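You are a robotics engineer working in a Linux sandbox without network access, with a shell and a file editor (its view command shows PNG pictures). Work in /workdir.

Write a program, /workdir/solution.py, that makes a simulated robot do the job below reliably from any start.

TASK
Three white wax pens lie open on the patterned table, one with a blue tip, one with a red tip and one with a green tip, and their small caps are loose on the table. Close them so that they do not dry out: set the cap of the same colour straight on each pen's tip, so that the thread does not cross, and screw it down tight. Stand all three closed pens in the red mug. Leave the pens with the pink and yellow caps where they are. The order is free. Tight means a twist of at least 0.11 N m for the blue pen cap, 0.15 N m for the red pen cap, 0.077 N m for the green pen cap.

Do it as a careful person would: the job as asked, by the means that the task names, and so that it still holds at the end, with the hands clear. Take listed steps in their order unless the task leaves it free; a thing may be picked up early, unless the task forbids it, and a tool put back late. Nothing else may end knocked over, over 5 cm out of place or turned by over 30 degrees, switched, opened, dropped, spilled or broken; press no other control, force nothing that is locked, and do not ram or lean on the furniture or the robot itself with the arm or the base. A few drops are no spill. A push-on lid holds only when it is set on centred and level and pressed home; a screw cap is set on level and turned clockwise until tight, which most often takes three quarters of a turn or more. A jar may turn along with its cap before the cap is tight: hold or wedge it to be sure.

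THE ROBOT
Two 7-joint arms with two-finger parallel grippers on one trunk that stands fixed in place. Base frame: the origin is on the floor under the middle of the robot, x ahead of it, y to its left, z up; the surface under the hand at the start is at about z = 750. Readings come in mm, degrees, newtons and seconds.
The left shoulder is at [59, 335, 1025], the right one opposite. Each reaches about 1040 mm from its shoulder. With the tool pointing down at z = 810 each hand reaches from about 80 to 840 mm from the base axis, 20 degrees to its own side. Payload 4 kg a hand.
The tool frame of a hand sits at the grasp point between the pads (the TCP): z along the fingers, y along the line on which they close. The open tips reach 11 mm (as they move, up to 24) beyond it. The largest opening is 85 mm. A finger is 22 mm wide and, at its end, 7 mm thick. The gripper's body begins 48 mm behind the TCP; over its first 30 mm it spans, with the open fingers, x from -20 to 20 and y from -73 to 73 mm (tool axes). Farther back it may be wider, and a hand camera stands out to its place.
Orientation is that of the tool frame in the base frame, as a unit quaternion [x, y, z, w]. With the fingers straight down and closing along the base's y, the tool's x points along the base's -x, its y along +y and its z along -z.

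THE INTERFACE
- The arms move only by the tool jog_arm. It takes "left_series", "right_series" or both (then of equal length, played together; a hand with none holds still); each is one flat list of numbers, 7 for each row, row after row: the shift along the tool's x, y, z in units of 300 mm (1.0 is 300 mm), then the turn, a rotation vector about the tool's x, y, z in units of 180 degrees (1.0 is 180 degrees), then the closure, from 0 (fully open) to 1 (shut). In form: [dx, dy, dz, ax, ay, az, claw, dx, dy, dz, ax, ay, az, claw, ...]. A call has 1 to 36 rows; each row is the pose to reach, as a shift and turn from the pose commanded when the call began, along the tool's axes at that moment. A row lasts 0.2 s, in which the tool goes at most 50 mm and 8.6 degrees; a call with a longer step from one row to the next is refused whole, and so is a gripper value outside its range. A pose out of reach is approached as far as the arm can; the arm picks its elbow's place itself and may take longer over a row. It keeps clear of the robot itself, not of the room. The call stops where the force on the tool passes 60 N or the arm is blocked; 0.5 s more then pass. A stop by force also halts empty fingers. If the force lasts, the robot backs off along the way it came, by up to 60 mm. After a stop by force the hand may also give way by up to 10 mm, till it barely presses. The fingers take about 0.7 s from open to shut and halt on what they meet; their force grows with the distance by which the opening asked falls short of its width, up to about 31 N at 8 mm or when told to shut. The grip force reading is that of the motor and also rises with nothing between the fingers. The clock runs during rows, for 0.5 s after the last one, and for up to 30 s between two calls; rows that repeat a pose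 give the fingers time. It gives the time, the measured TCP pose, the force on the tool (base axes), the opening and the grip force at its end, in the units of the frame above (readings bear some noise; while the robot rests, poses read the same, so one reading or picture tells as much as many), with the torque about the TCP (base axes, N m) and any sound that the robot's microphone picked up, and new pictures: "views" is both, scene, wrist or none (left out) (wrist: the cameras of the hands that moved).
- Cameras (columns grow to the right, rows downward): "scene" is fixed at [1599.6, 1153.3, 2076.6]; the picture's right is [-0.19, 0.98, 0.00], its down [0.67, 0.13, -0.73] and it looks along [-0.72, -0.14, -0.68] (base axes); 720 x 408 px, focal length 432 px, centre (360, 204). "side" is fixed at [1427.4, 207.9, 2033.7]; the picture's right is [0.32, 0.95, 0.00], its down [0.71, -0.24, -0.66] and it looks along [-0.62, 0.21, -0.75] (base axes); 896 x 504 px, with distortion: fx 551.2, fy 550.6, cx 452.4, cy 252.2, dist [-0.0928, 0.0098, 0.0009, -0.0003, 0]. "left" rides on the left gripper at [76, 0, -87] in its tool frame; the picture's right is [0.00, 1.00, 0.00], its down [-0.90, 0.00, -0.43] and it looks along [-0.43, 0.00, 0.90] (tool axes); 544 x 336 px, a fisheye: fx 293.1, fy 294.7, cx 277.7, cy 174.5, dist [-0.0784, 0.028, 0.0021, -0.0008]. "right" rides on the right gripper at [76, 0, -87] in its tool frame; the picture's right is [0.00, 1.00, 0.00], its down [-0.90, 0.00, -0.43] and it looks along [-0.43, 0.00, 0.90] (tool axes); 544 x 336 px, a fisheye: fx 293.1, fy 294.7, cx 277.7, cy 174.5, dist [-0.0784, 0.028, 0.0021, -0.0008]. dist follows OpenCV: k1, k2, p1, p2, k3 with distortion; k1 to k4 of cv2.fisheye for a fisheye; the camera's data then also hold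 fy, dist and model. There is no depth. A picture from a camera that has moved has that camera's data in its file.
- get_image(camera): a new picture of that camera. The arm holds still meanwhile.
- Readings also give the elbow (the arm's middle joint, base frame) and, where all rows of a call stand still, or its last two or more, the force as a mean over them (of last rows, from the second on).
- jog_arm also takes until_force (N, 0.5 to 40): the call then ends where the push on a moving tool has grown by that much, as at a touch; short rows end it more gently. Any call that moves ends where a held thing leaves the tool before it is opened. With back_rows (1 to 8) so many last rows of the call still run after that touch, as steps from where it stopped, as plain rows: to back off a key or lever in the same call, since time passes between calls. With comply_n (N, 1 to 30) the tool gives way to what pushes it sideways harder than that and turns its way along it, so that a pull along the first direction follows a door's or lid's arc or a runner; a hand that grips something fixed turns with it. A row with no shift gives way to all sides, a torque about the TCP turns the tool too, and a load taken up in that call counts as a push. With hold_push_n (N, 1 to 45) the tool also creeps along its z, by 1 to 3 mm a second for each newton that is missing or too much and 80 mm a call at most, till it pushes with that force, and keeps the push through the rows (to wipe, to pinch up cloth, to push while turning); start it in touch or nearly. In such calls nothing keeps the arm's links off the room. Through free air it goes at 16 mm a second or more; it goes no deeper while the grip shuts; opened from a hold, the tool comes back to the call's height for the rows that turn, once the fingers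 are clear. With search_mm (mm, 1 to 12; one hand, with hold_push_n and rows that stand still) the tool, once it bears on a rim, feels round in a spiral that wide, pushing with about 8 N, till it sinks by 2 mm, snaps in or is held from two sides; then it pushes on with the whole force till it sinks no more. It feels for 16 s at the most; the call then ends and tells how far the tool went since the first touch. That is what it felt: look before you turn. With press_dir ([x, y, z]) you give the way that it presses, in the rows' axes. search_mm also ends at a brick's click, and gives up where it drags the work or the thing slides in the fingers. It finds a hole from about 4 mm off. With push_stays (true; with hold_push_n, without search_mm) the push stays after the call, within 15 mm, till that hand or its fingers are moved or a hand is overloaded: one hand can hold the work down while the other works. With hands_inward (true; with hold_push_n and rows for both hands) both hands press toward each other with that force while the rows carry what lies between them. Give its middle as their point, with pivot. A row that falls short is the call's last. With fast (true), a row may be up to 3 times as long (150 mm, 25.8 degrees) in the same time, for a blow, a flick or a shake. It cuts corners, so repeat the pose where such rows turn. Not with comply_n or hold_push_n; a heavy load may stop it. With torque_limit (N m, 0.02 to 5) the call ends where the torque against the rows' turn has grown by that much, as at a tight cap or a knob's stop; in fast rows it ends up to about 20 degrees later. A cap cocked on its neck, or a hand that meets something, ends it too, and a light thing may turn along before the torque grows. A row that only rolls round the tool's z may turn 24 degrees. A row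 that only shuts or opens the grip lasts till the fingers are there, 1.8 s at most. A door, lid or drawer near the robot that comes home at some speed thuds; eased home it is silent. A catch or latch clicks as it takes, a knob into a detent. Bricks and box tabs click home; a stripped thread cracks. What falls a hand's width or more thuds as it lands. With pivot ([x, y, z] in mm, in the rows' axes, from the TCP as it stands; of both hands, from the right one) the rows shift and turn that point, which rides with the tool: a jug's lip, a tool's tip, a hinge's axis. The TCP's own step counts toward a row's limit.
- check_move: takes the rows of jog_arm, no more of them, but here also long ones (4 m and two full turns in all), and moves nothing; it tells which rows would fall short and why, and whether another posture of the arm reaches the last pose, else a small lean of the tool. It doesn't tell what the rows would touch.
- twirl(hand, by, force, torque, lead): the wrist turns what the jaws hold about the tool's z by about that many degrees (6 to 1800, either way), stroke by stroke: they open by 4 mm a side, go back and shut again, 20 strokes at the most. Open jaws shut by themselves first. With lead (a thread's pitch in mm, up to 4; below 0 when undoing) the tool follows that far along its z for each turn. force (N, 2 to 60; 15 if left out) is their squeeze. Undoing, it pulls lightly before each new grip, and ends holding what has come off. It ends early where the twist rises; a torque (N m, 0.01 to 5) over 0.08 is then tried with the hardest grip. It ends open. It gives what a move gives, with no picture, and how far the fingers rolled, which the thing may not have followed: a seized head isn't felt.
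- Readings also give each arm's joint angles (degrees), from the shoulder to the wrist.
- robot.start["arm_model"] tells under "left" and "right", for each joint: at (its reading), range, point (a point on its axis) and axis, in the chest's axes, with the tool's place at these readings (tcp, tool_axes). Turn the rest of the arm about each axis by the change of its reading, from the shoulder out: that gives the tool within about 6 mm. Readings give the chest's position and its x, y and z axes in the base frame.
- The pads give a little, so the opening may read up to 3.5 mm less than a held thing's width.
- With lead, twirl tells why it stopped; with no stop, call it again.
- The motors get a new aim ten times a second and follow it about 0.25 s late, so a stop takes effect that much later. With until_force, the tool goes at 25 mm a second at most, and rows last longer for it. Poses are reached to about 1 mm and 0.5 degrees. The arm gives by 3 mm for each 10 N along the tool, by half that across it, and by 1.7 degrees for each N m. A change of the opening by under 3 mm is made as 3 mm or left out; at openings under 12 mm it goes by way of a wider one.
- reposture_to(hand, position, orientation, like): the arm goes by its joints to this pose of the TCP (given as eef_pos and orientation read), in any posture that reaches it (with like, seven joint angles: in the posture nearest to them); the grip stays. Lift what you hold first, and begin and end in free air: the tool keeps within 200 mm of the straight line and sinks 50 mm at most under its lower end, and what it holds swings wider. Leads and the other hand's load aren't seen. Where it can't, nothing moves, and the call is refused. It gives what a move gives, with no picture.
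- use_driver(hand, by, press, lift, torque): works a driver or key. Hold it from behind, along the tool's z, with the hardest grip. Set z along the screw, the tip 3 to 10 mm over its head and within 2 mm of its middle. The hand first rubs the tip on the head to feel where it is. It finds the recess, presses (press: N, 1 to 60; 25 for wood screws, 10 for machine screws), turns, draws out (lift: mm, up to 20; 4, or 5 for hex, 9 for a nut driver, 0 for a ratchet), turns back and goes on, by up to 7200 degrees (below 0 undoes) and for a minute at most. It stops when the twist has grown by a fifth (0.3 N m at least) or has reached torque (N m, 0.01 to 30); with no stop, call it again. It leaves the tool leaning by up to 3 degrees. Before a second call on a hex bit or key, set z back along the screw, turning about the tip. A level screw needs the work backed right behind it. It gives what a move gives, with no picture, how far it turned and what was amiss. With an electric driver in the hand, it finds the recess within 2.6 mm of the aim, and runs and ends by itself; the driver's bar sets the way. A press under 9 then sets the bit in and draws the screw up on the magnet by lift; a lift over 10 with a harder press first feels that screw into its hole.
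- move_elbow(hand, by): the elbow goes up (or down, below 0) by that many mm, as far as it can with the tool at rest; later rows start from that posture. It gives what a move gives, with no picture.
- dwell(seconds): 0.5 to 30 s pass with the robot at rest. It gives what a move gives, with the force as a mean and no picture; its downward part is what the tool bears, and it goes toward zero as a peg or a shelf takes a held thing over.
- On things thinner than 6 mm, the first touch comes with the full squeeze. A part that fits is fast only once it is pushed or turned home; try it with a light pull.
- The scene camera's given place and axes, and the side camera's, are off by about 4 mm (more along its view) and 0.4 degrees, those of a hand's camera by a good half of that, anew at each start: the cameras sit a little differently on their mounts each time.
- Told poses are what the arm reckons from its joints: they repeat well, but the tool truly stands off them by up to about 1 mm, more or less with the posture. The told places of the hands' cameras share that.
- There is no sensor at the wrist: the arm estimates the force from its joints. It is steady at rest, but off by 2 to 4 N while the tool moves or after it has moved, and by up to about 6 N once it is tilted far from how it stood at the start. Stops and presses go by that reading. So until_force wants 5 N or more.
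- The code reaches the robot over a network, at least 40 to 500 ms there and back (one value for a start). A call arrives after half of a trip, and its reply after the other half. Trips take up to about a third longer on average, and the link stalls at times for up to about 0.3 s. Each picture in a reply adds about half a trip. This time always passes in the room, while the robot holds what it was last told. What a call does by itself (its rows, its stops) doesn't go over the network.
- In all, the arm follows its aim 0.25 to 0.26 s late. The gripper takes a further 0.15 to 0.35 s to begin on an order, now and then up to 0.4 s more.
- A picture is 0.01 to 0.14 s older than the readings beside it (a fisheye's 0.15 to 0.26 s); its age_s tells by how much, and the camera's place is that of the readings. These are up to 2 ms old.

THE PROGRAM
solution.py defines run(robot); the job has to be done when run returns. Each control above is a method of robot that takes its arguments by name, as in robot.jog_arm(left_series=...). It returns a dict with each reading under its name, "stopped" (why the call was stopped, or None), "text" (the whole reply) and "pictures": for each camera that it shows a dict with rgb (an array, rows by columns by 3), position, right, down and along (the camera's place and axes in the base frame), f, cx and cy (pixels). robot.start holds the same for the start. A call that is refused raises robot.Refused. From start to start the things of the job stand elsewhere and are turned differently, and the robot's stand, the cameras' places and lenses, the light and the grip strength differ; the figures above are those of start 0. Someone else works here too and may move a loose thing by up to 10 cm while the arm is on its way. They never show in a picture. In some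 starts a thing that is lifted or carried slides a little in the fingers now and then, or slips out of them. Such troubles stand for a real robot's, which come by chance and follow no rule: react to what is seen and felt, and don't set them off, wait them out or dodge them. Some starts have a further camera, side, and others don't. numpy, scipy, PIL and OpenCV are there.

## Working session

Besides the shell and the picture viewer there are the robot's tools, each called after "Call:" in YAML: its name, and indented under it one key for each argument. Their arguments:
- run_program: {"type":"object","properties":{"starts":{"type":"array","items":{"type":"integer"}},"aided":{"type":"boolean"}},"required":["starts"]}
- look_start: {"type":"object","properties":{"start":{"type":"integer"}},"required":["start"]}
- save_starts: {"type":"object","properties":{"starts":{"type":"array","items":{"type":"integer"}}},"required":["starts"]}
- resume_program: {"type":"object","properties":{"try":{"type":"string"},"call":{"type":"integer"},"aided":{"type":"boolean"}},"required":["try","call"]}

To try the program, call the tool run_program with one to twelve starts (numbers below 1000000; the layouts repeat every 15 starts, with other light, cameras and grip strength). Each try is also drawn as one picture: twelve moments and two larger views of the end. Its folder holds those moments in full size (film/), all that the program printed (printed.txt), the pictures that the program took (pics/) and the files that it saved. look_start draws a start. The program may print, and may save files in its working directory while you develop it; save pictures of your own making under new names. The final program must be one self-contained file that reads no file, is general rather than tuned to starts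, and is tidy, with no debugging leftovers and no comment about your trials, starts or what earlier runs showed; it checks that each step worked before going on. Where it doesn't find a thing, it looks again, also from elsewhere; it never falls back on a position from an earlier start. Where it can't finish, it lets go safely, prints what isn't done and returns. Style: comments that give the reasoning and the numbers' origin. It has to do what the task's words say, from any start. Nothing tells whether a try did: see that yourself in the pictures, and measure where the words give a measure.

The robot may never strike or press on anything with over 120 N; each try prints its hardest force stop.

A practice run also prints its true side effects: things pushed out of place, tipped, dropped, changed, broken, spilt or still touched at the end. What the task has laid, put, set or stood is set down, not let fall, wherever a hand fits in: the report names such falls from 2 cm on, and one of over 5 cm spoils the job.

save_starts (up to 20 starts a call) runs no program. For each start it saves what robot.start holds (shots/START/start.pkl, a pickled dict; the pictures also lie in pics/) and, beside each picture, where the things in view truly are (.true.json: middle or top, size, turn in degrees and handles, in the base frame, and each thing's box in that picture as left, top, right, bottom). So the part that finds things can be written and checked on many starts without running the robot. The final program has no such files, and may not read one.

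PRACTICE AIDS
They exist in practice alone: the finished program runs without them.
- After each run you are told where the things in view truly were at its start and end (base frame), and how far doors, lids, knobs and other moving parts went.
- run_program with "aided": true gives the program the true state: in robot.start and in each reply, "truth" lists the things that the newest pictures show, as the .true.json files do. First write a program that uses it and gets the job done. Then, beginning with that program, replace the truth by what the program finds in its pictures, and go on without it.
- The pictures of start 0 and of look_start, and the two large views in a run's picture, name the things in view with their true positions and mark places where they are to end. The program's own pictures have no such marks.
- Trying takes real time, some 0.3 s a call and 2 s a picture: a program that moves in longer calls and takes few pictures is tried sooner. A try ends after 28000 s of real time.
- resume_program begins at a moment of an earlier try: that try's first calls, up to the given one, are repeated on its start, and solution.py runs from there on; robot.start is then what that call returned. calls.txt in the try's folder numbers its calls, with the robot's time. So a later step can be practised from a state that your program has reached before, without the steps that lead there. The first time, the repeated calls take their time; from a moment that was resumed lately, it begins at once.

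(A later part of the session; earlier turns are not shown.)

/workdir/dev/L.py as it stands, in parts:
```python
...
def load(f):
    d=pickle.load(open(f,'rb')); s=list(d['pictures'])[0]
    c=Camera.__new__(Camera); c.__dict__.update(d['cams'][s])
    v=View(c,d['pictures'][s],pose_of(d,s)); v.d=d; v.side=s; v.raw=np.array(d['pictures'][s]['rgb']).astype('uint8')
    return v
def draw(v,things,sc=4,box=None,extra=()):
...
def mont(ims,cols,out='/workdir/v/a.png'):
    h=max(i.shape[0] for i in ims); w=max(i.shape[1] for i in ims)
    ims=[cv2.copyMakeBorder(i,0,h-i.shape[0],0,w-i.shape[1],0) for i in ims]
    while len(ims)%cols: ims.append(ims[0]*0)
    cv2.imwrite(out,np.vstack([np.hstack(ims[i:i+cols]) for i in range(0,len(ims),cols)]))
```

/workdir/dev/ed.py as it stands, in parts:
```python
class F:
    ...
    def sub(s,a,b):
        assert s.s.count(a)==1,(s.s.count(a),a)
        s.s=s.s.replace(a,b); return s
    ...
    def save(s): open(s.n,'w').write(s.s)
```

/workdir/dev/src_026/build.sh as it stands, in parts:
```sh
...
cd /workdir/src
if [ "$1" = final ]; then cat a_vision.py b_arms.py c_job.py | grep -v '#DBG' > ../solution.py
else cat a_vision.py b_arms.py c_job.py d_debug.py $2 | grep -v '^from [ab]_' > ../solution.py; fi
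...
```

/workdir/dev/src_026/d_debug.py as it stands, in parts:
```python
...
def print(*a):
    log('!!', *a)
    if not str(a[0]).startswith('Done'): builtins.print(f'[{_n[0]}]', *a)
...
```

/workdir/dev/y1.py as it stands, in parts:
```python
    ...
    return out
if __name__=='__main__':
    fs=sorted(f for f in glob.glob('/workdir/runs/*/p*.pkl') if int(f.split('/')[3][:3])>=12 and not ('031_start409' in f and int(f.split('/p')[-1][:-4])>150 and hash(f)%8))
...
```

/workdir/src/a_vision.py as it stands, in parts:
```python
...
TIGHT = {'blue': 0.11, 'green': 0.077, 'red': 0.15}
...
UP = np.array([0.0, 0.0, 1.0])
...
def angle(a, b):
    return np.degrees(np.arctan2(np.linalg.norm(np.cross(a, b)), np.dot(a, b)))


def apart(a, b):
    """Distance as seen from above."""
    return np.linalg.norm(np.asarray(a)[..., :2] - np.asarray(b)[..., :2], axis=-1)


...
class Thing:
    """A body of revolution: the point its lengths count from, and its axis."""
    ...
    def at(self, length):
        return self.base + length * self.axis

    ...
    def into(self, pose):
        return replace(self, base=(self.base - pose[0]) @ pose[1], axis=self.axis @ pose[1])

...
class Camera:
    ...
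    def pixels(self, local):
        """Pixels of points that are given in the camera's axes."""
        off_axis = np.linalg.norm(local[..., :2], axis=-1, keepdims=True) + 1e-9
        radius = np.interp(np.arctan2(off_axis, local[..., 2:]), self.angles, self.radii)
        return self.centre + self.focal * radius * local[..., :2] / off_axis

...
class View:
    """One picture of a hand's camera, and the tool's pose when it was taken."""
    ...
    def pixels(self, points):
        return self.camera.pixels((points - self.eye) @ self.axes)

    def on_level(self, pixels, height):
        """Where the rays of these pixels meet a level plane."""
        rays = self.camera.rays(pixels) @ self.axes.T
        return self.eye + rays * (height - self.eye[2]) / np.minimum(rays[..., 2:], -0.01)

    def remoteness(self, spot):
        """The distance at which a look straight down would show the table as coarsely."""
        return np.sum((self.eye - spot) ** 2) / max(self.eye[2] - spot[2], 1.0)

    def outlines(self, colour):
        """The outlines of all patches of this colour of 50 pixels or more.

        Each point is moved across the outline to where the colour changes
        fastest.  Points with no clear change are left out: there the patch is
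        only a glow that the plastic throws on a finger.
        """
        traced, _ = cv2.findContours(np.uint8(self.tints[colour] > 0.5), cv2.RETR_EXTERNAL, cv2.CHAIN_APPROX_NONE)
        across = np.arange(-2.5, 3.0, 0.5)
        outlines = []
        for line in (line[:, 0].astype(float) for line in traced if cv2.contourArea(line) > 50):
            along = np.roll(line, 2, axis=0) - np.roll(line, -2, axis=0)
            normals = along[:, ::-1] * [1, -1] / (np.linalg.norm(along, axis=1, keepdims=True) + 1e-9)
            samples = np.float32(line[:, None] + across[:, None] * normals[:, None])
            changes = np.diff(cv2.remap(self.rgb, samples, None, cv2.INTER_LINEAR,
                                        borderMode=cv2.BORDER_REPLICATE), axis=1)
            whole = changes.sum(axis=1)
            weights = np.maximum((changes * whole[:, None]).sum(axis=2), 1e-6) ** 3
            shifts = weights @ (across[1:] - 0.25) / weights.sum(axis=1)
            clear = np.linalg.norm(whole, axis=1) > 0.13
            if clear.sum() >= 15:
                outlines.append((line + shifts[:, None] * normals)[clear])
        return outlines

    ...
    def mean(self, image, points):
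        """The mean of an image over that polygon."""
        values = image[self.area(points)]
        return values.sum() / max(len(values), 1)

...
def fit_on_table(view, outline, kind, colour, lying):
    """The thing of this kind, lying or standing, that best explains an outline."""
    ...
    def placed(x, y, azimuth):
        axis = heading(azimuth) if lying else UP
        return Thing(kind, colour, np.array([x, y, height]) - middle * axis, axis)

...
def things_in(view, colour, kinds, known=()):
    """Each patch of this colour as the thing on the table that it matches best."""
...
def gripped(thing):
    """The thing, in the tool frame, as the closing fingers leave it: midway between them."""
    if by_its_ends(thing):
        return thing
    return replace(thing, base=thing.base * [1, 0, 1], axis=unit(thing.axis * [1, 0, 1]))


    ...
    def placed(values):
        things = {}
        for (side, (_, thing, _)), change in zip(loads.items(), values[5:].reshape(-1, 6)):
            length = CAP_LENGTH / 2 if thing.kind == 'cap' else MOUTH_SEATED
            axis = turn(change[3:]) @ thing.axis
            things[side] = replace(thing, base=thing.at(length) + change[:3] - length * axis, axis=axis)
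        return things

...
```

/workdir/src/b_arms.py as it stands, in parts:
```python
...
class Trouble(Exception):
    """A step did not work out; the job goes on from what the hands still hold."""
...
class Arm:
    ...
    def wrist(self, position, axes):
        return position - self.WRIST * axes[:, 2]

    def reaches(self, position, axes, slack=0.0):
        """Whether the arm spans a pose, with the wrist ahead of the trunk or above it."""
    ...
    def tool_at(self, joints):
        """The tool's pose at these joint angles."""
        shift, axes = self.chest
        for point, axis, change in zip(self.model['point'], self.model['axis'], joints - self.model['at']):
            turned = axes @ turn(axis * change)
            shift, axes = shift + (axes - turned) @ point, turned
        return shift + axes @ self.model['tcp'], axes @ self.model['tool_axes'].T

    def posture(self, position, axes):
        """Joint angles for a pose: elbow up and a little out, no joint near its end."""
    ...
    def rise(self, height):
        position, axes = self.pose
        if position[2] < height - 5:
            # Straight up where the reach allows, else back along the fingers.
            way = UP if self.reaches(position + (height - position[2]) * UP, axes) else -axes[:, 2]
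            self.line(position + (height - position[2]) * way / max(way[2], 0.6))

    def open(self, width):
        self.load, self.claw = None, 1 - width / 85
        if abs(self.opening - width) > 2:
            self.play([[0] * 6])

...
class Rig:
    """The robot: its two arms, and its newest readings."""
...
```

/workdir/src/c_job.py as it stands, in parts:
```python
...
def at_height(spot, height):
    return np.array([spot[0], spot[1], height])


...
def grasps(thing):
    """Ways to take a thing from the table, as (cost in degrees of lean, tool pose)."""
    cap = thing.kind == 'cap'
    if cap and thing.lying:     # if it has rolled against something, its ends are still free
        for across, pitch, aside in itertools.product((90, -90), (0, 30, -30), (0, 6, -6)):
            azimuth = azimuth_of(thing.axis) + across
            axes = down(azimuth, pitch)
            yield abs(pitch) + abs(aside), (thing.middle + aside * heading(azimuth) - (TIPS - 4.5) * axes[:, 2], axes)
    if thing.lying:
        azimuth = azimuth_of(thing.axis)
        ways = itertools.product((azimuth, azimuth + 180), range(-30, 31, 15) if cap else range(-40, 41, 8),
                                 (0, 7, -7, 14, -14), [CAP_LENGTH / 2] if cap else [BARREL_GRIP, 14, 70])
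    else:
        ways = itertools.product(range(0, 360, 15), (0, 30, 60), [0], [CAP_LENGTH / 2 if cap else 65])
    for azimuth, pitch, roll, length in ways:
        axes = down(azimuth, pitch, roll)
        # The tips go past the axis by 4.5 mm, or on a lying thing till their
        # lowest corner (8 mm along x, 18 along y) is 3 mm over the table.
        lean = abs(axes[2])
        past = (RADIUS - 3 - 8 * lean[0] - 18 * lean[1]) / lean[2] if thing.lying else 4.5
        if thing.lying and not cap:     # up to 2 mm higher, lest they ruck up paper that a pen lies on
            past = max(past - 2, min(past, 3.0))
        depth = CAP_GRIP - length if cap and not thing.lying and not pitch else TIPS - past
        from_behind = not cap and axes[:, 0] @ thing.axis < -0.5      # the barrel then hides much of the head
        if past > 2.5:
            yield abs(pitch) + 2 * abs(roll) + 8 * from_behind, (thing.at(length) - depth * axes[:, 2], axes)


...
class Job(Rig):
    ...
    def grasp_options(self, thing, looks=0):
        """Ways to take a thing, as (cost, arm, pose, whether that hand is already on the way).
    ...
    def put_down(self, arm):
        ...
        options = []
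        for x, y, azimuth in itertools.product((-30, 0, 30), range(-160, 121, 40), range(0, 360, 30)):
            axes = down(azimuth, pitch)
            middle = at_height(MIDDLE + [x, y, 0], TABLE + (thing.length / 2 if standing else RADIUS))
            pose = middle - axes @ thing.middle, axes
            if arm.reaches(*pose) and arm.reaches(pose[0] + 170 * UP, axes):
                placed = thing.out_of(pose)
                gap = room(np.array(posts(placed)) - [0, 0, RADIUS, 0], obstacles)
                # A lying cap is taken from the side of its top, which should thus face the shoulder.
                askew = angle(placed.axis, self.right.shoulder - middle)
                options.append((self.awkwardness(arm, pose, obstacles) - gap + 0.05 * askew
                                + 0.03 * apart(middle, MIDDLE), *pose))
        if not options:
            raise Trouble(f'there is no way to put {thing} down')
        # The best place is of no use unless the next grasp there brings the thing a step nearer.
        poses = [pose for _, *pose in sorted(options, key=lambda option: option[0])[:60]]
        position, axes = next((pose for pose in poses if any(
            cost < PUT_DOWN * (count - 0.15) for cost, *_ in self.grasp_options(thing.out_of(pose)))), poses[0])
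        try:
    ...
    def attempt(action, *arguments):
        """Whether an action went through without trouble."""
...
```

Call:
run_program:
  starts: [409,401]
  aided: true

```text
start 409: the program ran to its end; ended at 993 s after 426 calls; force stops 0; side effects: none; picture: runs/034_start409/film.png
truly, at the start (base frame, mm): blue wax pen middle [749.0, 14.0, 761.0], turned 110.0 degrees; mug top [496.0, -186.0, 757.0], turned 12.0 degrees; drying block middle [63.0, 2007.0, 823.0], turned -13.0 degrees; red wax pen middle [435.0, 180.0, 761.0], turned -90.0 degrees; green wax pen middle [435.0, -20.0, 761.0], turned -90.0 degrees; mug middle [514.0, -182.0, 797.0], turned 12.0 degrees; pink wax pen middle [660.0, 451.0, 761.0], turned 84.0 degrees; green pen cap middle [410.0, -120.0, 764.0], turned -90.0 degrees; plain candle middle [729.0, 109.0, 761.0], turned 101.0 degrees; pink pen cap middle [704.0, 446.0, 761.0], turned 84.0 degrees; cotton bud middle [771.0, 380.0, 752.0], turned 82.0 degrees; red pen cap middle [410.0, 80.0, 764.0], turned -90.0 degrees; paper tissue middle [802.0, 306.0, 750.0], its own corners [[859.0, 352.0, 750.0], [739.0, 345.0, 750.0], [745.0, 260.0, 750.0], [864.0, 268.0, 750.0]], 100% lying open; yellow wax pen middle [695.0, 508.0, 761.0], turned 97.0 degrees; blue pen cap middle [615.0, -140.0, 764.0], turned -90.0 degrees; gold palette middle [831.0, 196.0, 756.0], turned -90.0 degrees
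truly, at the end (base frame, mm): blue wax pen middle [525.0, -177.0, 812.0], turned -3.0 degrees; mug top [510.0, -163.0, 757.0], turned -3.0 degrees; drying block middle [63.0, 2007.0, 823.0], turned -13.0 degrees; red wax pen middle [513.0, -142.0, 812.0], turned -65.0 degrees; green wax pen middle [488.0, -164.0, 812.0], turned -11.0 degrees; green pen cap middle [488.0, -164.0, 857.0], turned -97.0 degrees; blue pen cap middle [525.0, -177.0, 857.0], turned -87.0 degrees; red pen cap middle [513.0, -142.0, 857.0], turned 31.0 degrees; mug middle [528.0, -164.0, 797.0], turned -3.0 degrees; sponge middle [620.0, -370.0, 766.0]; dial middle [620.0, -500.0, 798.0], turned to 0.0 degrees (shut 0.0, open 355.0); kitchen timer middle [620.0, -500.0, 767.0], turned -90.0 degrees; pink wax pen middle [660.0, 451.0, 761.0], turned 84.0 degrees; pink pen cap middle [704.0, 446.0, 761.0], turned 84.0 degrees; short candle middle [650.0, 562.0, 761.0], turned 101.0 degrees; yellow wax pen middle [695.0, 508.0, 761.0], turned 97.0 degrees
truly, parts that move: dial turns from 0 (shut) to 355 (open) degrees: 0 at the start, 0 to 0 on the way, 0 at the end
[99] scrambled
[211] Trouble: the green cap is not where it was seen
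[326] Trouble: the fingers met something above the red cap

start 401: the program ran to its end; ended at 1172 s after 449 calls; force stops 0; side effects: none; picture: runs/034_start401/film.png
truly, at the start (base frame, mm): blue wax pen middle [699.0, 64.0, 761.0], turned 110.0 degrees; mug top [336.0, -289.0, 757.0], turned -35.0 degrees; drying block middle [-141.0, 2073.0, 823.0], turned -87.0 degrees; red wax pen middle [385.0, 230.0, 761.0], turned -90.0 degrees; green wax pen middle [385.0, 30.0, 761.0], turned -90.0 degrees; mug middle [351.0, -299.0, 797.0], turned -35.0 degrees; sponge middle [570.0, -320.0, 766.0]; blue pen cap middle [565.0, -90.0, 764.0], turned -90.0 degrees; dial middle [570.0, -450.0, 798.0], turned to 0.0 degrees (shut 0.0, open 355.0); green pen cap middle [360.0, -70.0, 764.0], turned -90.0 degrees; red pen cap middle [360.0, 130.0, 764.0], turned -90.0 degrees; kitchen timer middle [570.0, -450.0, 767.0], turned -90.0 degrees; plain candle middle [679.0, 159.0, 761.0], turned 101.0 degrees; stained paper towel middle [678.0, 87.0, 750.0], its own corners [[795.0, 75.0, 750.0], [638.0, 198.0, 750.0], [561.0, 99.0, 750.0], [719.0, -24.0, 750.0]], 100% lying open
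truly, at the end (base frame, mm): blue wax pen middle [317.0, -292.0, 812.0], turned -10.0 degrees; mug top [336.0, -289.0, 757.0], turned -35.0 degrees; drying block middle [-141.0, 2073.0, 823.0], turned -87.0 degrees; red wax pen middle [343.0, -271.0, 812.0], turned -91.0 degrees; green wax pen middle [352.0, -305.0, 812.0], turned -10.0 degrees; green pen cap middle [352.0, -305.0, 858.0], turned 98.0 degrees; red pen cap middle [343.0, -271.0, 858.0], turned 106.0 degrees; blue pen cap middle [317.0, -292.0, 857.0], turned 55.0 degrees; mug middle [351.0, -299.0, 797.0], turned -35.0 degrees; dial middle [570.0, -450.0, 798.0], turned to 0.0 degrees (shut 0.0, open 355.0); sponge middle [570.0, -320.0, 766.0]; kitchen timer middle [570.0, -450.0, 767.0], turned -90.0 degrees; pink wax pen middle [610.0, 501.0, 761.0], turned 84.0 degrees; pink pen cap middle [654.0, 496.0, 761.0], turned 84.0 degrees; yellow wax pen middle [645.0, 558.0, 761.0], turned 97.0 degrees; plain candle middle [684.0, 157.0, 761.0], turned 106.0 degrees
truly, parts that move: dial turns from 0 (shut) to 355 (open) degrees: 0 at the start, 0 to 0 on the way, 0 at the end
[13] Trouble: the blue cap slipped out of the right hand
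[78] scrambled
[209] Trouble: the green cap slipped out of the right hand
[329] Trouble: the fingers met something above the red cap
[363] Trouble: reposture_to was refused: it found no way there; nothing moved
[367] Trouble: reposture_to was refused: it found no way there; nothing moved
[371] Trouble: reposture_to was refused: it found no way there; nothing moved
```

```bash
cd /workdir && grep -n "red mug\|^==\|^!!" runs/034_start409/log.txt | cut -c1-130 | awk 'NR<75'; sed -n '/^  \[352\]/,/^  \[376\]/p' runs/034_start401/log.txt | cut -c1-200
```

```text
4:      see red mug [ 495.6 -185.5  757. ] axis [0.0, 0.0, 1.0] m 0.90
17:      see red mug [ 495.  -185.6  757. ] axis [0.0, 0.0, 1.0] m 0.98 ERR [-1.   0.4  0. ] yaw 12.0 tilt None
21:== pick_up the blue cap cpu 8 real 24
24:      see red mug [ 498.2 -187.   757. ] axis [0.0, 0.0, 1.0] m 0.93 ERR [ 2.2 -1.   0. ] yaw 12.0 tilt None
31:      see red mug [ 495.7 -187.   757. ] axis [0.0, 0.0, 1.0] m 0.90 ERR [-0.3 -1.   0. ] yaw 12.0 tilt None
38:== put_down left cpu 10 real 58
46:== pick_up the blue cap cpu 13 real 95
73:== pick_up the green cap cpu 16 real 179
78:      see red mug [ 497.4 -187.4  757. ] axis [0.0, 0.0, 1.0] m 0.93 ERR [ 1.4 -1.4  0. ] yaw 12.0 tilt None
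83:      see red mug [ 496.4 -187.6  757. ] axis [0.0, 0.0, 1.0] m 0.86 ERR [ 0.4 -1.6  0. ] yaw 12.0 tilt None
90:== put_down left cpu 18 real 232
97:== pick_up the green cap cpu 21 real 262
101:      see red mug [ 496.2 -187.2  757. ] axis [0.0, 0.0, 1.0] m 0.93 ERR [ 0.2 -1.2  0. ] yaw 12.0 tilt None
121:== pick_up the red cap cpu 24 real 335
139:== put_down left cpu 27 real 378
146:== pick_up the red cap cpu 30 real 413
150:      see red mug [ 496.3 -187.   757. ] axis [0.0, 0.0, 1.0] m 0.93 ERR [ 0.3 -1.   0. ] yaw 12.0 tilt None
170:== scrambled
171:!! scrambled
179:      see red mug [ 494.9 -185.9  757. ] axis [0.0, 0.0, 1.0] m 0.96 ERR [-1.1  0.1  0. ] yaw 12.0 tilt None
187:== pick_up the blue open pen cpu 37 real 544
202:== present_pen blue cpu 41 real 590
205:== pick_up the blue cap cpu 41 real 610
208:      see red mug [ 495.7 -184.4  757. ] axis [0.0, 0.0, 1.0] m 0.95 ERR [-0.3  1.6  0. ] yaw 12.0 tilt None
218:== put_down right cpu 43 real 649
226:== pick_up the blue cap cpu 43 real 691
231:      see red mug [ 510.2 -162.9  757. ] axis [0.0, 0.0, 1.0] m 0.95 ERR [0.2 0.1 0. ] yaw -3.0 tilt None
244:== set_cap_on blue cpu 48 real 731
279:== tighten blue the blue open pen cpu 50 real 795
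290:== carry_to_mug cpu 50 real 865
296:      see red mug [ 509.5 -162.5  757. ] axis [0.0, 0.0, 1.0] m 0.93 ERR [-0.5  0.5  0. ] yaw -3.0 tilt None
309:== stand_in_mug the red mug cpu 51 real 961
322:      see red mug [ 509.3 -163.2  757. ] axis [0.0, 0.0, 1.0] m 0.93 ERR [-0.7 -0.2  0. ] yaw -3.0 tilt None
325:== pick_up the green open pen cpu 52 real 1033
328:      see red mug [ 509.8 -164.9  757. ] axis [0.0, 0.0, 1.0] m 0.97 ERR [-0.2 -1.9  0. ] yaw -3.0 tilt None
343:== present_pen green cpu 55 real 1090
346:== pick_up the green cap cpu 55 real 1112
356:!! Trouble: the green cap is not where it was seen
357:== back_off cpu 58 real 1146
367:== pick_up the green cap cpu 60 real 1194
381:== put_down right cpu 62 real 1298
387:== pick_up the green cap cpu 62 real 1332
391:      see red mug [ 511.1 -163.4  757. ] axis [0.0, 0.0, 1.0] m 0.99 ERR [ 1.1 -0.4  0. ] yaw -3.0 tilt None
402:== put_down right cpu 65 real 1420
409:== pick_up the green cap cpu 65 real 1472
413:      see red mug [ 510.4 -163.3  757. ] axis [0.0, 0.0, 1.0] m 0.96 ERR [ 0.4 -0.3  0. ] yaw -3.0 tilt None
425:== set_cap_on green cpu 68 real 1535
460:== tighten green the green open pen cpu 70 real 1610
471:== carry_to_mug cpu 70 real 1660
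477:      see red mug [ 508.9 -162.5  757. ] axis [0.0, 0.0, 1.0] m 0.94 ERR [-1.1  0.5  0. ] yaw -3.0 tilt None
490:== stand_in_mug the red mug cpu 71 real 1721
503:      see red mug [ 508.9 -163.   757. ] axis [0.0, 0.0, 1.0] m 0.93 ERR [-1.1  0.   0. ] yaw -3.0 tilt None
505:== pick_up the red open pen cpu 72 real 1762
518:== present_pen red cpu 73 real 1795
521:== pick_up the red cap cpu 74 real 1811
531:!! Trouble: the fingers met something above the red cap
532:== back_off cpu 75 real 1856
536:== pick_up the red cap cpu 75 real 1871
550:== put_down right cpu 77 real 1958
557:== pick_up the red cap cpu 77 real 2008
570:== put_down right cpu 78 real 2050
578:== pick_up the red cap cpu 79 real 2100
582:      see red mug [ 511.  -164.6  757. ] axis [0.0, 0.0, 1.0] m 0.96 ERR [ 1.  -1.6  0. ] yaw -3.0 tilt None
591:== set_cap_on red cpu 80 real 2152
630:== tighten red the red open pen cpu 82 real 2227
641:== carry_to_mug cpu 83 real 2275
647:      see red mug [ 508.8 -161.9  757. ] axis [0.0, 0.0, 1.0] m 0.94 ERR [-1.2  1.1  0. ] yaw -3.0 tilt None
660:== stand_in_mug the red mug cpu 83 real 2341
673:      see red mug [ 508.5 -162.1  757. ] axis [0.0, 0.0, 1.0] m 0.84 ERR [-1.5  0.9  0. ] yaw -3.0 tilt None
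676:!! Done: the blue pen is closed tight and stands in the mug
677:!! Done: the green pen is closed tight and stands in the mug
678:!! Done: the red pen is closed tight and stands in the mug
  [352] 960.1 jog_arm r [449.2  40.6 824.5] op 21.6 40.5 F [ 0.8 -0.2  1.4] [ 52  35   5 117  91   7  71]
  [353] picture right
      see red cap [481.1  57.5 761. ] axis [-0.87, -0.5, 0.0] m 1.00 ERR [-0.9 -0.5  0. ] yaw -60.0 tilt 90
  [354] 962.5 jog_arm r [449.7  39.3 825.7] op 21.6 40.5 F [1.7 0.  1.9] [ 52  35   4 117  96   8  66]
  [355] 966.2 jog_arm r [472.5  52.3 777.1] op 21.6 40.5 F [0.2 1.2 2.1] [ 42  43  -7 113 114  14  52]
  [356] 968.3 jog_arm r [472.4  52.3 777. ] op 21.6 21.9 F [0.1 1.2 2.1] [ 42  43  -7 113 114  14  52]
  [357] 970.8 jog_arm r [472.3  52.7 865.1] op 21.6 21.9 F [0.5 1.  0.9] [ 76  37  42 112 117 -18  41]
== put_down right cpu 79 real 2348
  [358] 972.7 jog_arm l [479.4 480.1 880.1] op 21.6 21.9 F [-2.   2.2 -1.3] [-62  88 -45  54 -19 110 126]
  [359] 974.6 jog_arm r [472.7  52.4 944.9] op 21.6 21.9 F [1.6 1.3 1.2] [ 87  33  59 107 132 -31  27]
  [362] 979.7 reposture_to r [ 609.4  199.7 1144.3] op 21.6 21.9 F [0.4 0.9 2.4] [ 90  43  66  84 130 -12 -36]
!! Trouble: reposture_to was refused: it found no way there; nothing moved
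== back_off cpu 79 real 2369
  [364] 982.5 dwell r [ 609.5  199.5 1144.1] op 21.6 21.9 F [0.5 1.  2.3] [ 90  43  66  84 130 -12 -36]
== put_down right cpu 79 real 2374
!! Trouble: reposture_to was refused: it found no way there; nothing moved
== back_off cpu 79 real 2378
  [368] 986.1 dwell r [ 609.5  199.5 1144.1] op 21.6 21.9 F [0.4 1.  2.4] [ 90  43  66  84 130 -12 -36]
== put_down right cpu 79 real 2382
!! Trouble: reposture_to was refused: it found no way there; nothing moved
== back_off cpu 79 real 2386
  [372] 989.7 dwell r [ 609.5  199.5 1144.1] op 21.6 21.9 F [0.5 1.  2.4] [ 90  43  66  84 130 -12 -36]
== put_down right cpu 79 real 2391
  [373] 991.3 jog_arm l [479.5 480.  880.1] op 21.6 21.9 F [-2.3  0.7 -3.1] [-62  88 -45  54 -19 110 126]
  [376] 995.0 reposture_to r [ 633.6  265.2 1200.1] op 21.6 21.9 F [-0.8 -0.7  2.8] [ 85  48  52  76 108  16 -60]
```

```bash
cd /workdir && sed -n 205,232p runs/034_start409/log.txt | cut -c1-170; sed -n '/^  \[376\]/,/^  \[384\]/p' runs/034_start401/log.txt | cut -c1-200; grep -n "^ *\(36[0-9]\|37[0-8]\)" runs/034_start401/calls.txt | cut -c1-300
```

```text
== pick_up the blue cap cpu 41 real 610
  [119] 343.7 reposture_to r [ 443.4 -282.5  945.1] op 22.0 40.0 F [-2.3 -0.3  0.3] [-33  24 -24 108 -24  59 -65]
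  [120] picture right
      see red mug [ 495.7 -184.4  757. ] axis [0.0, 0.0, 1.0] m 0.95 ERR [-0.3  1.6  0. ] yaw 12.0 tilt None
      see green open pen [434.9 -21.4 761. ] axis [-1.0, 0.07, 0.0] m 0.90 ERR [-0.1 -1.4  0. ] yaw -90.0 tilt 90
      see blue cap [ 443.7 -186.4  761. ] axis [0.01, -1.0, 0.0] m 0.96 ERR [-0.3  0.6  0. ] yaw 180.0 tilt 90
  [121] 346.7 jog_arm r [ 443.1 -223.4  824.2] op 22.0 40.0 F [-2.1  0.5  0.3] [-24  38 -24 116 -28  34 -61]
  [122] picture right
      see blue cap [ 443.7 -186.3  761. ] axis [-0.0, -1.0, 0.0] m 0.96 ERR [-0.3  0.7  0. ] yaw 180.0 tilt 90
  [123] 348.6 jog_arm r [ 444.1 -223.7  825.4] op 22.0 40.0 F [-2.8  0.4 -0.1] [-25  38 -25 117 -28  34 -61]
  [124] 352.0 jog_arm r [ 443.6 -195.6  777.5] op 22.0 40.0 F [-1.   0.2  0.4] [-22  45 -26 118 -31  24 -59]
  [125] 353.8 jog_arm r [ 443.7 -195.7  777.5] op 22.0 22.0 F [-0.9  0.5  0.7] [-22  45 -26 119 -31  23 -59]
  [126] 355.4 jog_arm r [ 444.  -195.1  864.7] op 22.0 22.0 F [-1.7  1.1  0. ] [-21  32 -25 116 -28  38 -68]
== put_down right cpu 43 real 649
  [127] 356.9 jog_arm l [479.4 315.7 879.9] op 22.0 22.0 F [ 0.9  0.1 -3.2] [-60  86 -52  82 -19  81 127]
  [128] 358.5 jog_arm r [ 443.6 -195.7  945.4] op 22.0 22.0 F [-1.4  0.   0.1] [-21  22 -24 110 -27  52 -74]
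  [129] 370.5 reposture_to r [518.3  85.9 944.6] op 22.0 22.0 F [-0.1 -0.2 -0.3] [  6  59 -26  64 -38  75 114]
  [130] 372.5 jog_arm r [517.8  85.5 798.7] op 22.0 22.0 F [-1.1  0.   0.3] [  6  72 -25  64 -38  67 124]
  [131] 374.9 jog_arm r [518.   85.6 773.7] op 22.0 22.0 F [-2.   0.   3.6] [  6  76 -25  63 -37  66 125]
  [132] 376.6 jog_arm r [518.1  85.5 772.5] op 22.0 40.0 F [-1.8 -1.1  0.9] [  6  76 -25  63 -37  66 125]
  [133] 378.0 jog_arm r [541.9  44.7 800.8] op 22.0 40.0 F [-1.5  0.   1. ] [  4  73 -23  60 -37  73 125]
== pick_up the blue cap cpu 43 real 691
  [134] 379.3 jog_arm l [479.8 329.8 880.3] op 22.0 40.0 F [-0.1 -1.8 -2. ] [-60  86 -52  80 -18  84 127]
  [135] 381.3 jog_arm r [541.8  44.5 944.9] op 22.0 40.0 F [-1.9  1.1  0.5] [  2  61 -25  60 -37  80 114]
  [136] 385.0 reposture_to r [509.7 100.4 945.3] op 22.0 40.0 F [-1.4  0.2  0.3] [ 34  50 -25  51  19  82 126]
  [137] picture right
      see red mug [ 510.2 -162.9  757. ] axis [0.0, 0.0, 1.0] m 0.95 ERR [0.2 0.1 0. ] yaw -3.0 tilt None
      see red cap [695.6 126.  761. ] axis [0.98, 0.18, 0.0] m 1.00 ERR [ 1.6  0.  -1. ] yaw 101.0 tilt 90
  [376] 995.0 reposture_to r [ 633.6  265.2 1200.1] op 21.6 21.9 F [-0.8 -0.7  2.8] [ 85  48  52  76 108  16 -60]
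  [377] 997.9 reposture_to r [ 651.7  213.3 1178.6] op 21.6 21.9 F [ 1.  -1.   3.6] [ 80  52  38  68  84  45 -80]
  [378] 1002.9 reposture_to r [471.8  33.8 944.3] op 21.6 21.9 F [ 1.5 -0.9  3.2] [  68   61    8   52   42  102 -126]
  [379] 1005.1 jog_arm r [473.2  33.6 799.7] op 21.6 21.9 F [ 1.4 -1.   4.1] [  68   74    8   53   39   93 -136]
  [380] 1008.5 jog_arm r [472.1  34.3 774.8] op 21.6 21.9 F [ 1.3 -1.   3.7] [  68   77    7   51   40   93 -137]
  [381] 1010.6 jog_arm r [472.   34.3 774.8] op 21.6 40.5 F [ 1.2 -1.1  3.6] [  68   77    7   51   40   93 -137]
  [382] 1012.5 jog_arm r [448.1  74.6 802.3] op 21.6 40.5 F [ 0.2 -0.8  3.6] [  70   78    7   41   38  101 -133]
== pick_up the red cap cpu 80 real 2446
  [383] 1014.9 jog_arm r [448.2  74.6 944.6] op 21.6 40.5 F [ 1.7 -0.5  2.6] [  71   66    8   41   41  109 -124]
  [384] 1029.5 reposture_to r [479.9  19.9 944.7] op 21.6 40.5 F [0.2 0.4 1. ] [ 26  40 -26  72  18  72 127]
360:360 982.5 s dwell
361:361 986.1 s dwell
362:362 989.7 s dwell
363:363 991.3 s jog_arm
364:364 995.0 s reposture_to
365:365 997.9 s reposture_to
366:366 1002.9 s reposture_to
367:367 1005.1 s jog_arm
368:368 1008.5 s jog_arm
369:369 1010.6 s jog_arm
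370:370 1012.5 s jog_arm
371:371 1014.9 s jog_arm
372:372 1029.5 s reposture_to
373:373 1029.8 s get_image
374:374 1032.8 s jog_arm
375:375 1033.2 s get_image
376:376 1035.5 s jog_arm
377:377 1039.1 s jog_arm
378:378 1041.2 s jog_arm
```

```bash
cd /workdir/dev && cat > z3.py <<'E'
from L import *
s0=pickle.load(open(sorted(glob.glob('/workdir/shots/*/start.pkl'))[0],'rb'))
class Rb: start=s0
job=Job(Rb)
d=pickle.load(open('/workdir/runs/034_start401/p353.pkl','rb'))
job.readings.update({k:v for k,v in d.items() if k.startswith(('left_','right_'))})
job.seen={k:Thing(**t) for k,t in d['seen'].items()}
job.left.load=Thing(**d['loads']['left'])
cap=job.seen['red','cap']
opts=sorted(job.grasp_options(cap),key=lambda o:o[0]); print([(round(o[0]),o[1].side) for o in opts[:4]])
pose=opts[0][2]; arm=job.right; arm.load=gripped(cap.into(pose)); del job.seen['red','cap']
job.readings['right_joint angles']=[87,33,59,107,132,-31,27]
def travel(arm,pose):
    pose=at_height(pose[0],945),pose[1]
    q=arm.posture(*pose); print(pose[0],pose[1][:,2],q.round(),'err',np.linalg.norm(arm.tool_at(q)[0]-pose[0]).round(1),'span',np.linalg.norm(arm.wrist(*pose)-arm.shoulder).round())
    for s in (.25,.5,.75): print('    ',arm.tool_at(arm.joints+s*(q-arm.joints))[0])
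    raise Trouble('x')
job.travel=travel
for i in range(4): job.attempt(job.put_down,arm)
E
python3 z3.py
```

```text
[(133, 'right'), (200, 'right'), (201, 'right'), (210, 'right')]
[488.18  45.84 945.  ] [-0.43  0.75 -0.5 ] [  2.  54. -25.  75. -40.  73. 120.] err 0.0 span 588.0
     [634.74  68.62 963.12]
     [688.35 -68.37 882.12]
     [561.45 -86.32 783.12]
Trouble: x
[471.82  74.16 945.  ] [ 0.43 -0.75 -0.5 ] [  71.   68.   16.   37.   36.  108. -119.] err 0.1 span 704.0
     [ 610.2   199.3  1072.52]
     [ 655.13  208.2  1142.72]
     [ 617.36  131.89 1070.93]
Trouble: x
[464.16  51.82 945.  ] [-0.75  0.43 -0.5 ] [ 10.  71. -40.  41. -16. 103. 114.] err 0.1 span 691.0
     [646.21 143.57 984.13]
     [715.02  40.54 899.41]
     [576.04  -3.47 779.91]
Trouble: x
[488.18   5.84 945.  ] [-0.43  0.75 -0.5 ] [ -3.  53. -25.  77. -39.  75. 122.] err 0.0 span 580.0
     [641.18  52.47 962.12]
     [ 690.72 -102.19  880.46]
     [ 557.11 -125.79  783.  ]
Trouble: x
```

```bash
cd /workdir/dev && cat > z4.py <<'E'
from L import *
s0=pickle.load(open(sorted(glob.glob('/workdir/shots/*/start.pkl'))[0],'rb'))
class Rb: start=s0
arm=Rig(Rb).right
a,b=np.array([90,43,66,84,130,-12,-36.]),np.array([79,50.5,37.5,72,84,38.5,-46])
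for s in np.linspace(0,1,6): print(arm.tool_at(a+s*(b-a))[0], arm.tool_at(a+s*(b-a))[1][:,2])
E
python3 z4.py; sed -n 352,366p ../runs/034_start401/calls.txt
```

```text
[ 611.17  197.72 1139.28] [ 0.84  0.38 -0.4 ]
[ 619.88  235.29 1158.23] [ 0.86  0.43 -0.27]
[ 629.2   253.57 1172.44] [ 0.9   0.41 -0.16]
[ 639.41  253.55 1177.23] [ 0.93  0.35 -0.08]
[ 648.75  237.76 1168.88] [ 0.97  0.24 -0.04]
[ 653.7   209.97 1145.43] [ 0.99  0.1  -0.06]
352 960.5 s get_image
353 962.5 s jog_arm
354 966.2 s jog_arm
355 968.3 s jog_arm
356 970.8 s jog_arm
357 972.7 s jog_arm
358 974.6 s jog_arm
359 979.7 s reposture_to
360 982.5 s dwell
361 986.1 s dwell
362 989.7 s dwell
363 991.3 s jog_arm
364 995.0 s reposture_to
365 997.9 s reposture_to
366 1002.9 s reposture_to
```

```bash
cd /workdir/dev && python3 - <<'E'
from ed import F
F('c_job.py').sub("itertools.product((90, -90), (0, 30, -30), (0, 6, -6))","itertools.product((90, -90), range(-30, 31, 10), (0, 6, -6))"
).sub('''                # A lying cap is taken from the side of its top, which should thus face the shoulder.
                askew = angle(placed.axis, self.right.shoulder - middle)
''','''                # The hand leans along a lying cap to take it.  Leaning from the shoulder
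                # it would straighten the wrist till that flips, toward it overbend it.
                askew = abs(angle(placed.axis, self.right.shoulder - middle) - 90) * (thing.kind == 'cap')
''').save()
F('b_arms.py').sub('''            way = UP if self.reaches(position + (height - position[2]) * UP, axes) else -axes[:, 2]
''','''            way = UP if self.level or self.reaches(position + (height - position[2]) * UP, axes) else -axes[:, 2]
''').save()
E
sed -n 343,381p ../runs/034_start409/log.txt | cut -c1-170; grep -c "put_down" ../runs/027_*/log.txt; grep -l "put_down" ../runs/02[1-4]_*/log.txt | wc -l;  ls -d ../runs/02[1-4]_* | wc -l
```

```text
== present_pen green cpu 55 real 1090
  [205] 510.6 reposture_to l [480.4 380.9 879.8] op 21.5 31.3 F [ 0.9 -0.8 -0.5] [-25  29 -25 105  16  49  88]
  [206] 514.0 jog_arm l [479.6 381.4 880.2] op 21.5 31.3 F [ 0.9  1.3 -1.8] [-61  84 -46  73 -20  92 129]
== pick_up the green cap cpu 55 real 1112
  [207] 517.2 reposture_to r [439.3 151.5 944.1] op 21.5 31.3 F [-0.3 -0.4  0. ] [ 42  49 -24  54  18  81  28]
  [208] picture right
      see green cap [438.7 151.5 761. ] axis [-1.0, 0.02, 0.0] m 0.98 ERR [-1.3  0.5  0. ] yaw 90.0 tilt 90
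      see red cap [694.8 126.4 761. ] axis [0.98, 0.18, 0.0] m 0.97 ERR [ 0.8  0.4 -1. ] yaw 101.0 tilt 90
      see red open pen [431.7 183.6 761. ] axis [-1.0, -0.0, 0.0] m 0.89 ERR [-3.3 -0.4  0. ] yaw -90.0 tilt 90
  [209] 520.7 jog_arm r [439.5 151.1 944.6] op 21.5 40.3 F [-0.3 -0.2  0.1] [ 42  49 -24  54  18  80  28]
  [210] 522.5 jog_arm r [438.9 151.5 835.1] op 21.5 40.3 F [-0.5 -0.8 -0.2] [ 42  54 -22  64  20  65  25]
  [211] picture right
      see red open pen [433. 184. 761.] axis [-1.0, 0.0, 0.0] m 0.99 ERR [-2. -0.  0.] yaw -90.0 tilt 90
!! Trouble: the green cap is not where it was seen
== back_off cpu 58 real 1146
  [212] 525.8 dwell r [438.9 151.6 835.3] op 21.5 40.3 F [-0.7 -0.9 -0.3] [ 42  54 -22  64  20  65  25]
  [213] 527.4 jog_arm r [439.1 151.2 860.3] op 21.5 40.3 F [-1.6  0.9  0.1] [ 42  52 -23  62  20  68  26]
  [214] 529.0 jog_arm r [439.5 151.4 945.3] op 21.5 40.3 F [-0.5  0.  -0.1] [ 42  48 -23  54  18  80  28]
  [215] picture left
  [216] 534.0 reposture_to r [ 520.   159.5 1009.5] op 21.5 40.3 F [-1.8  0.  -0.3] [ 36  44 -26  53  21  71 108]
  [217] 536.0 jog_arm r [ 519.9  159.6 1009.8] op 21.5 85.3 F [-1.7  0.  -0.2] [ 36  44 -26  53  21  71 108]
  [218] picture right
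      see red cap [695.8 125.3 761. ] axis [0.98, 0.18, 0.0] m 0.99 ERR [ 1.8 -0.7 -1. ] yaw 101.0 tilt 90
      see green cap [439.8 150.5 761. ] axis [-1.0, 0.02, 0.0] m 0.90 ERR [-0.2 -0.5  0. ] yaw 90.0 tilt 90
== pick_up the green cap cpu 60 real 1194
  [219] 551.6 reposture_to r [440.3 150.3 945.4] op 21.5 85.3 F [-0.9  0.2 -0.7] [  43   48  -20   54   16   80 -151]
  [220] picture right
      see red cap [694.7 127.2 761. ] axis [0.98, 0.2, 0.0] m 1.00 ERR [ 0.7  1.2 -1. ] yaw 101.0 tilt 90
      see green cap [439.2 151.8 761. ] axis [-1.0, -0.01, 0.0] m 0.95 ERR [-0.8  0.8  0. ] yaw 90.0 tilt 90
      see red open pen [433.5 184.2 761. ] axis [-1.0, 0.01, 0.0] m 0.99 ERR [-1.5  0.2  0. ] yaw -90.0 tilt 90
  [221] 555.1 jog_arm r [439.9 150.1 945.3] op 21.5 40.3 F [-0.5 -0.1 -0.5] [  43   48  -20   55   15   80 -151]
  [222] 556.9 jog_arm r [439.2 151.8 834.2] op 21.5 40.3 F [-1.5 -0.7  0.1] [  42   54  -20   64   18   65 -152]
  [223] picture right
      see green cap [439.9 151.6 761. ] axis [-1.0, 0.04, -0.0] m 0.88 ERR [-0.1  0.6  0. ] yaw 90.0 tilt 90
  [224] 559.0 jog_arm r [439.5 152.  836.1] op 21.5 40.3 F [-1.6  0.   0.7] [  43   54  -20   64   17   65 -154]
  [225] 562.4 jog_arm r [439.2 151.8 779.4] op 21.5 40.3 F [-1.1 -1.   0.1] [  43   58  -20   66   20   59 -156]
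  [226] 564.0 jog_arm r [439.2 151.8 779.4] op 21.5 27.5 F [-1.2 -0.8  0.3] [  43   58  -20   66   20   59 -156]
  [227] 565.5 jog_arm r [439.8 151.8 864.9] op 21.5 27.5 F [-0.5  0.4  0.7] [  42   52  -20   62   17   69 -154]
== put_down right cpu 62 real 1298
../runs/027_start27104/log.txt:0
../runs/027_start306/log.txt:0
../runs/027_start5/log.txt:0
../runs/027_start777781/log.txt:0
../runs/027_start90212/log.txt:0
../runs/027_start999998/log.txt:0
9
32
```

```bash
cd /workdir/dev && cat > z5.py <<'E'
from L import *
ims=[]
for f in ('p211','p223'):
    v=load(f'/workdir/runs/034_start409/{f}.pkl')
    for o in v.outlines('green'):
        spot=v.on_level(o.mean(axis=0),761)
        if apart(spot,[440,151])>40: continue
        for lying in (False,True):
            t=fit_on_table(v,o,'cap','green',lying)
            print(f,lying,t.middle,t.axis,round(t.match,3),len(o))
            ims.append(draw(v,[t],2,(*v.pixels(t.middle),70),[o]))
mont(ims,4)
E
python3 z5.py
```

```text
p211 False [435.15 157.83 764.  ] [0. 0. 1.] 0.444 72
p211 True [434.45 146.79 761.  ] [-0.04  1.    0.  ] 0.465 72
p223 False [435.59 145.64 764.  ] [0. 0. 1.] 0.495 156
p223 True [439.86 151.63 761.  ] [ 1.   -0.04  0.  ] 0.92 156
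```

View /workdir/v/a.png

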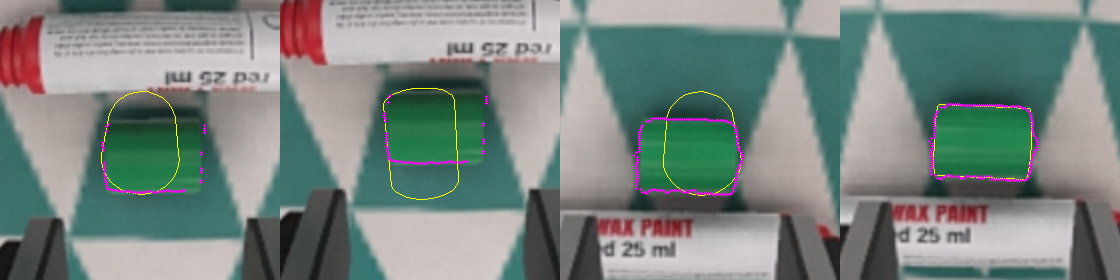

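```bash
cd /workdir/dev && nproc && cat > z6.py <<'E'
from L import *
import a_vision, inspect, multiprocessing as mp, textwrap
src=textwrap.dedent(inspect.getsource(View.outlines))
V={'old':View.outlines}
for name,rep in (('all',"outlines.append(line + (shifts * clear)[:, None] * normals)"),):
    ns=dict(vars(a_vision)); exec(src.replace("outlines.append((line + shifts[:, None] * normals)[clear])",rep),ns); V[name]=ns['outlines']
def job(f):
    try: v=load(f)
    except Exception: return []
    if v.d['loads'][v.side] or not v.d.get('truth'): return []
    tr=v.d['truth']; tr=tr['things'] if isinstance(tr,dict) else tr
    T={t['name']+('' if 'centre' in t else '_top'):t for t in tr}
    out=[]
    for name,fn in V.items():
        View.outlines=fn
        for c in TIGHT:
            if v.d['stage'][c]!='open' and c!='red': continue
            for t in things_in(v,c,['open pen','cap']*(v.d['stage'][c]=='open')+['mug']*(c=='red')):
                n={'cap':c+' pen cap','mug':'mug_top'}.get(t.kind,c+' wax pen'); p=t.at({'cap':14,'mug':7}.get(t.kind,55.5))
                TT=T.get(n) or v.d['T'].get(n)
                e=np.linalg.norm(p-TT.get('centre',TT.get('top'))) if TT else 999
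                out.append((f,name,t.key,t.match,e,v.remoteness(t.base)))
    return out
if __name__=='__main__':
    fs=sorted(glob.glob('/workdir/runs/0[23]*/p*.pkl')); print(len(fs))
    with mp.Pool(min(8,os.cpu_count())) as p: R=sum(p.map(job,fs,8),[])
    pickle.dump(R,open('z6.pkl','wb'))
E
export OMP_NUM_THREADS=1 OPENBLAS_NUM_THREADS=1; time python3 z6.py
```

```text
2
4211
Still running in the background as job /tmp/bash_jobs.1000/7b74fed07f7d (pid 9620).
```

```bash
top -bn1 | head -12; cat /tmp/bash_jobs.1000/7b74fed07f7d/stderr | tail
```

```text
top - 11:50:43 up 12:05,  0 users,  load average: 3.76, 3.45, 2.88
Tasks: 85 total, 3 running, 82 sleep, 0 d-sleep, 0 stopped, 0 zombie
%Cpu(s):100.0 us,  0.0 sy,  0.0 ni,  0.0 id,  0.0 wa,  0.0 hi,  0.0 si,  0.0 st 
MiB Mem :   3984.7 total,   2989.1 free,    507.6 used,    740.9 buff/cache     
MiB Swap:      0.0 total,      0.0 free,      0.0 used.   3477.1 avail Mem 

  PID USER      PR  NI    VIRT    RES    SHR S  %CPU  %MEM     TIME+ COMMAND
 9626 agent     20   0  494364 106288  21768 R 103.0   2.6  29:28.77 python3.13
 9625 agent     20   0  475240  87112  21768 R  98.1   2.1  29:31.32 python3.13
    1 root      10 -10   66924  14248  10020 S   0.0   0.3   2:51.11 process_a+
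    2 root      20   0       0      0      0 S   0.0   0.0   0:00.01 kthreadd
    3 root      20   0       0      0      0 S   0.0   0.0   0:00.00 pool_work+
```

```bash
cd /workdir/dev && python3 - <<'E'
import pickle,numpy as np,collections
R=pickle.load(open('z6.pkl','rb'))
keys=sorted({r[2] for r in R})
for k in keys:
    for n in ('old','all'):
        s=[r for r in R if r[1]==n and r[2]==k and r[3]>=0.8]
        good=[r for r in s if r[4]<20]; near=[r[4] for r in good if r[5]<260]
        print(k,n,'found',len(good),'false',len(s)-len(good),'near err',np.percentile(near,[50,95,100]).round(1) if near else None,'match p5',np.percentile([r[3] for r in good],5).round(3))
g={n:{(r[0],r[2]) for r in R if r[1]==n and r[3]>=0.8 and r[4]<20} for n in ('old','all')}
print('only old',[(a[0][14:],a[1]) for a in g['old']-g['all']]); print('only all',[(a[0][14:],a[1]) for a in g['all']-g['old']])
E
```

```text
('blue', 'cap') old found 462 false 0 near err [0.6 1.6 2.3] match p5 0.909
('blue', 'cap') all found 462 false 0 near err [0.6 1.5 2.3] match p5 0.909
('blue', 'open pen') old found 220 false 11 near err [1.4 2.  2.8] match p5 0.901
('blue', 'open pen') all found 219 false 11 near err [1.4 2.  2.8] match p5 0.901
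('green', 'cap') old found 687 false 1 near err [0.8 2.  4.5] match p5 0.937
('green', 'cap') all found 690 false 1 near err [0.7 2.1 4.5] match p5 0.94
('green', 'open pen') old found 497 false 11 near err [1.  1.6 3. ] match p5 0.926
('green', 'open pen') all found 483 false 12 near err [1.  1.5 3. ] match p5 0.93
('red', 'cap') old found 837 false 3 near err [0.8 1.9 3.2] match p5 0.949
('red', 'cap') all found 837 false 3 near err [0.8 1.9 3.2] match p5 0.949
('red', 'mug') old found 592 false 0 near err None match p5 0.832
('red', 'mug') all found 592 false 0 near err None match p5 0.832
('red', 'open pen') old found 465 false 33 near err [0.6 1.6 2.6] match p5 0.965
('red', 'open pen') all found 466 false 35 near err [0.6 1.6 2.6] match p5 0.963
only old [('027_start306/p082.pkl', ('green', 'open pen')), ('024_start201/p057.pkl', ('green', 'open pen')), ('023_start118/p123.pkl', ('green', 'open pen')), ('022_start108/p054.pkl', ('green', 'open pen')), ('027_start306/p057.pkl', ('green', 'open pen')), ('033_start409/p192.pkl', ('green', 'open pen')), ('022_start111/p078.pkl', ('green', 'open pen')), ('024_start209/p050.pkl', ('green', 'open pen')), ('024_start206/p006.pkl', ('blue', 'open pen')), ('021_start6/p109.pkl', ('green', 'open pen')), ('021_start6/p065.pkl', ('green', 'open pen')), ('022_start116/p058.pkl', ('green', 'open pen')), ('024_start209/p060.pkl', ('red', 'mug')), ('027_start90212/p053.pkl', ('green', 'open pen')), ('024_start201/p067.pkl', ('green', 'open pen')), ('023_start119/p008.pkl', ('blue', 'open pen')), ('034_start401/p137.pkl', ('green', 'open pen')), ('031_start401/p041.pkl', ('green', 'open pen')), ('020_start3/p124.pkl', ('green', 'open pen'))]
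only all [('034_start401/p104.pkl', ('green', 'cap')), ('020_start3/p182.pkl', ('red', 'open pen')), ('034_start401/p177.pkl', ('green', 'cap')), ('022_start112/p221.pkl', ('red', 'mug')), ('024_start205/p052.pkl', ('green', 'open pen')), ('031_start405/p100.pkl', ('blue', 'open pen')), ('022_start105/p052.pkl', ('green', 'open pen')), ('034_start409/p211.pkl', ('green', 'cap'))]
```

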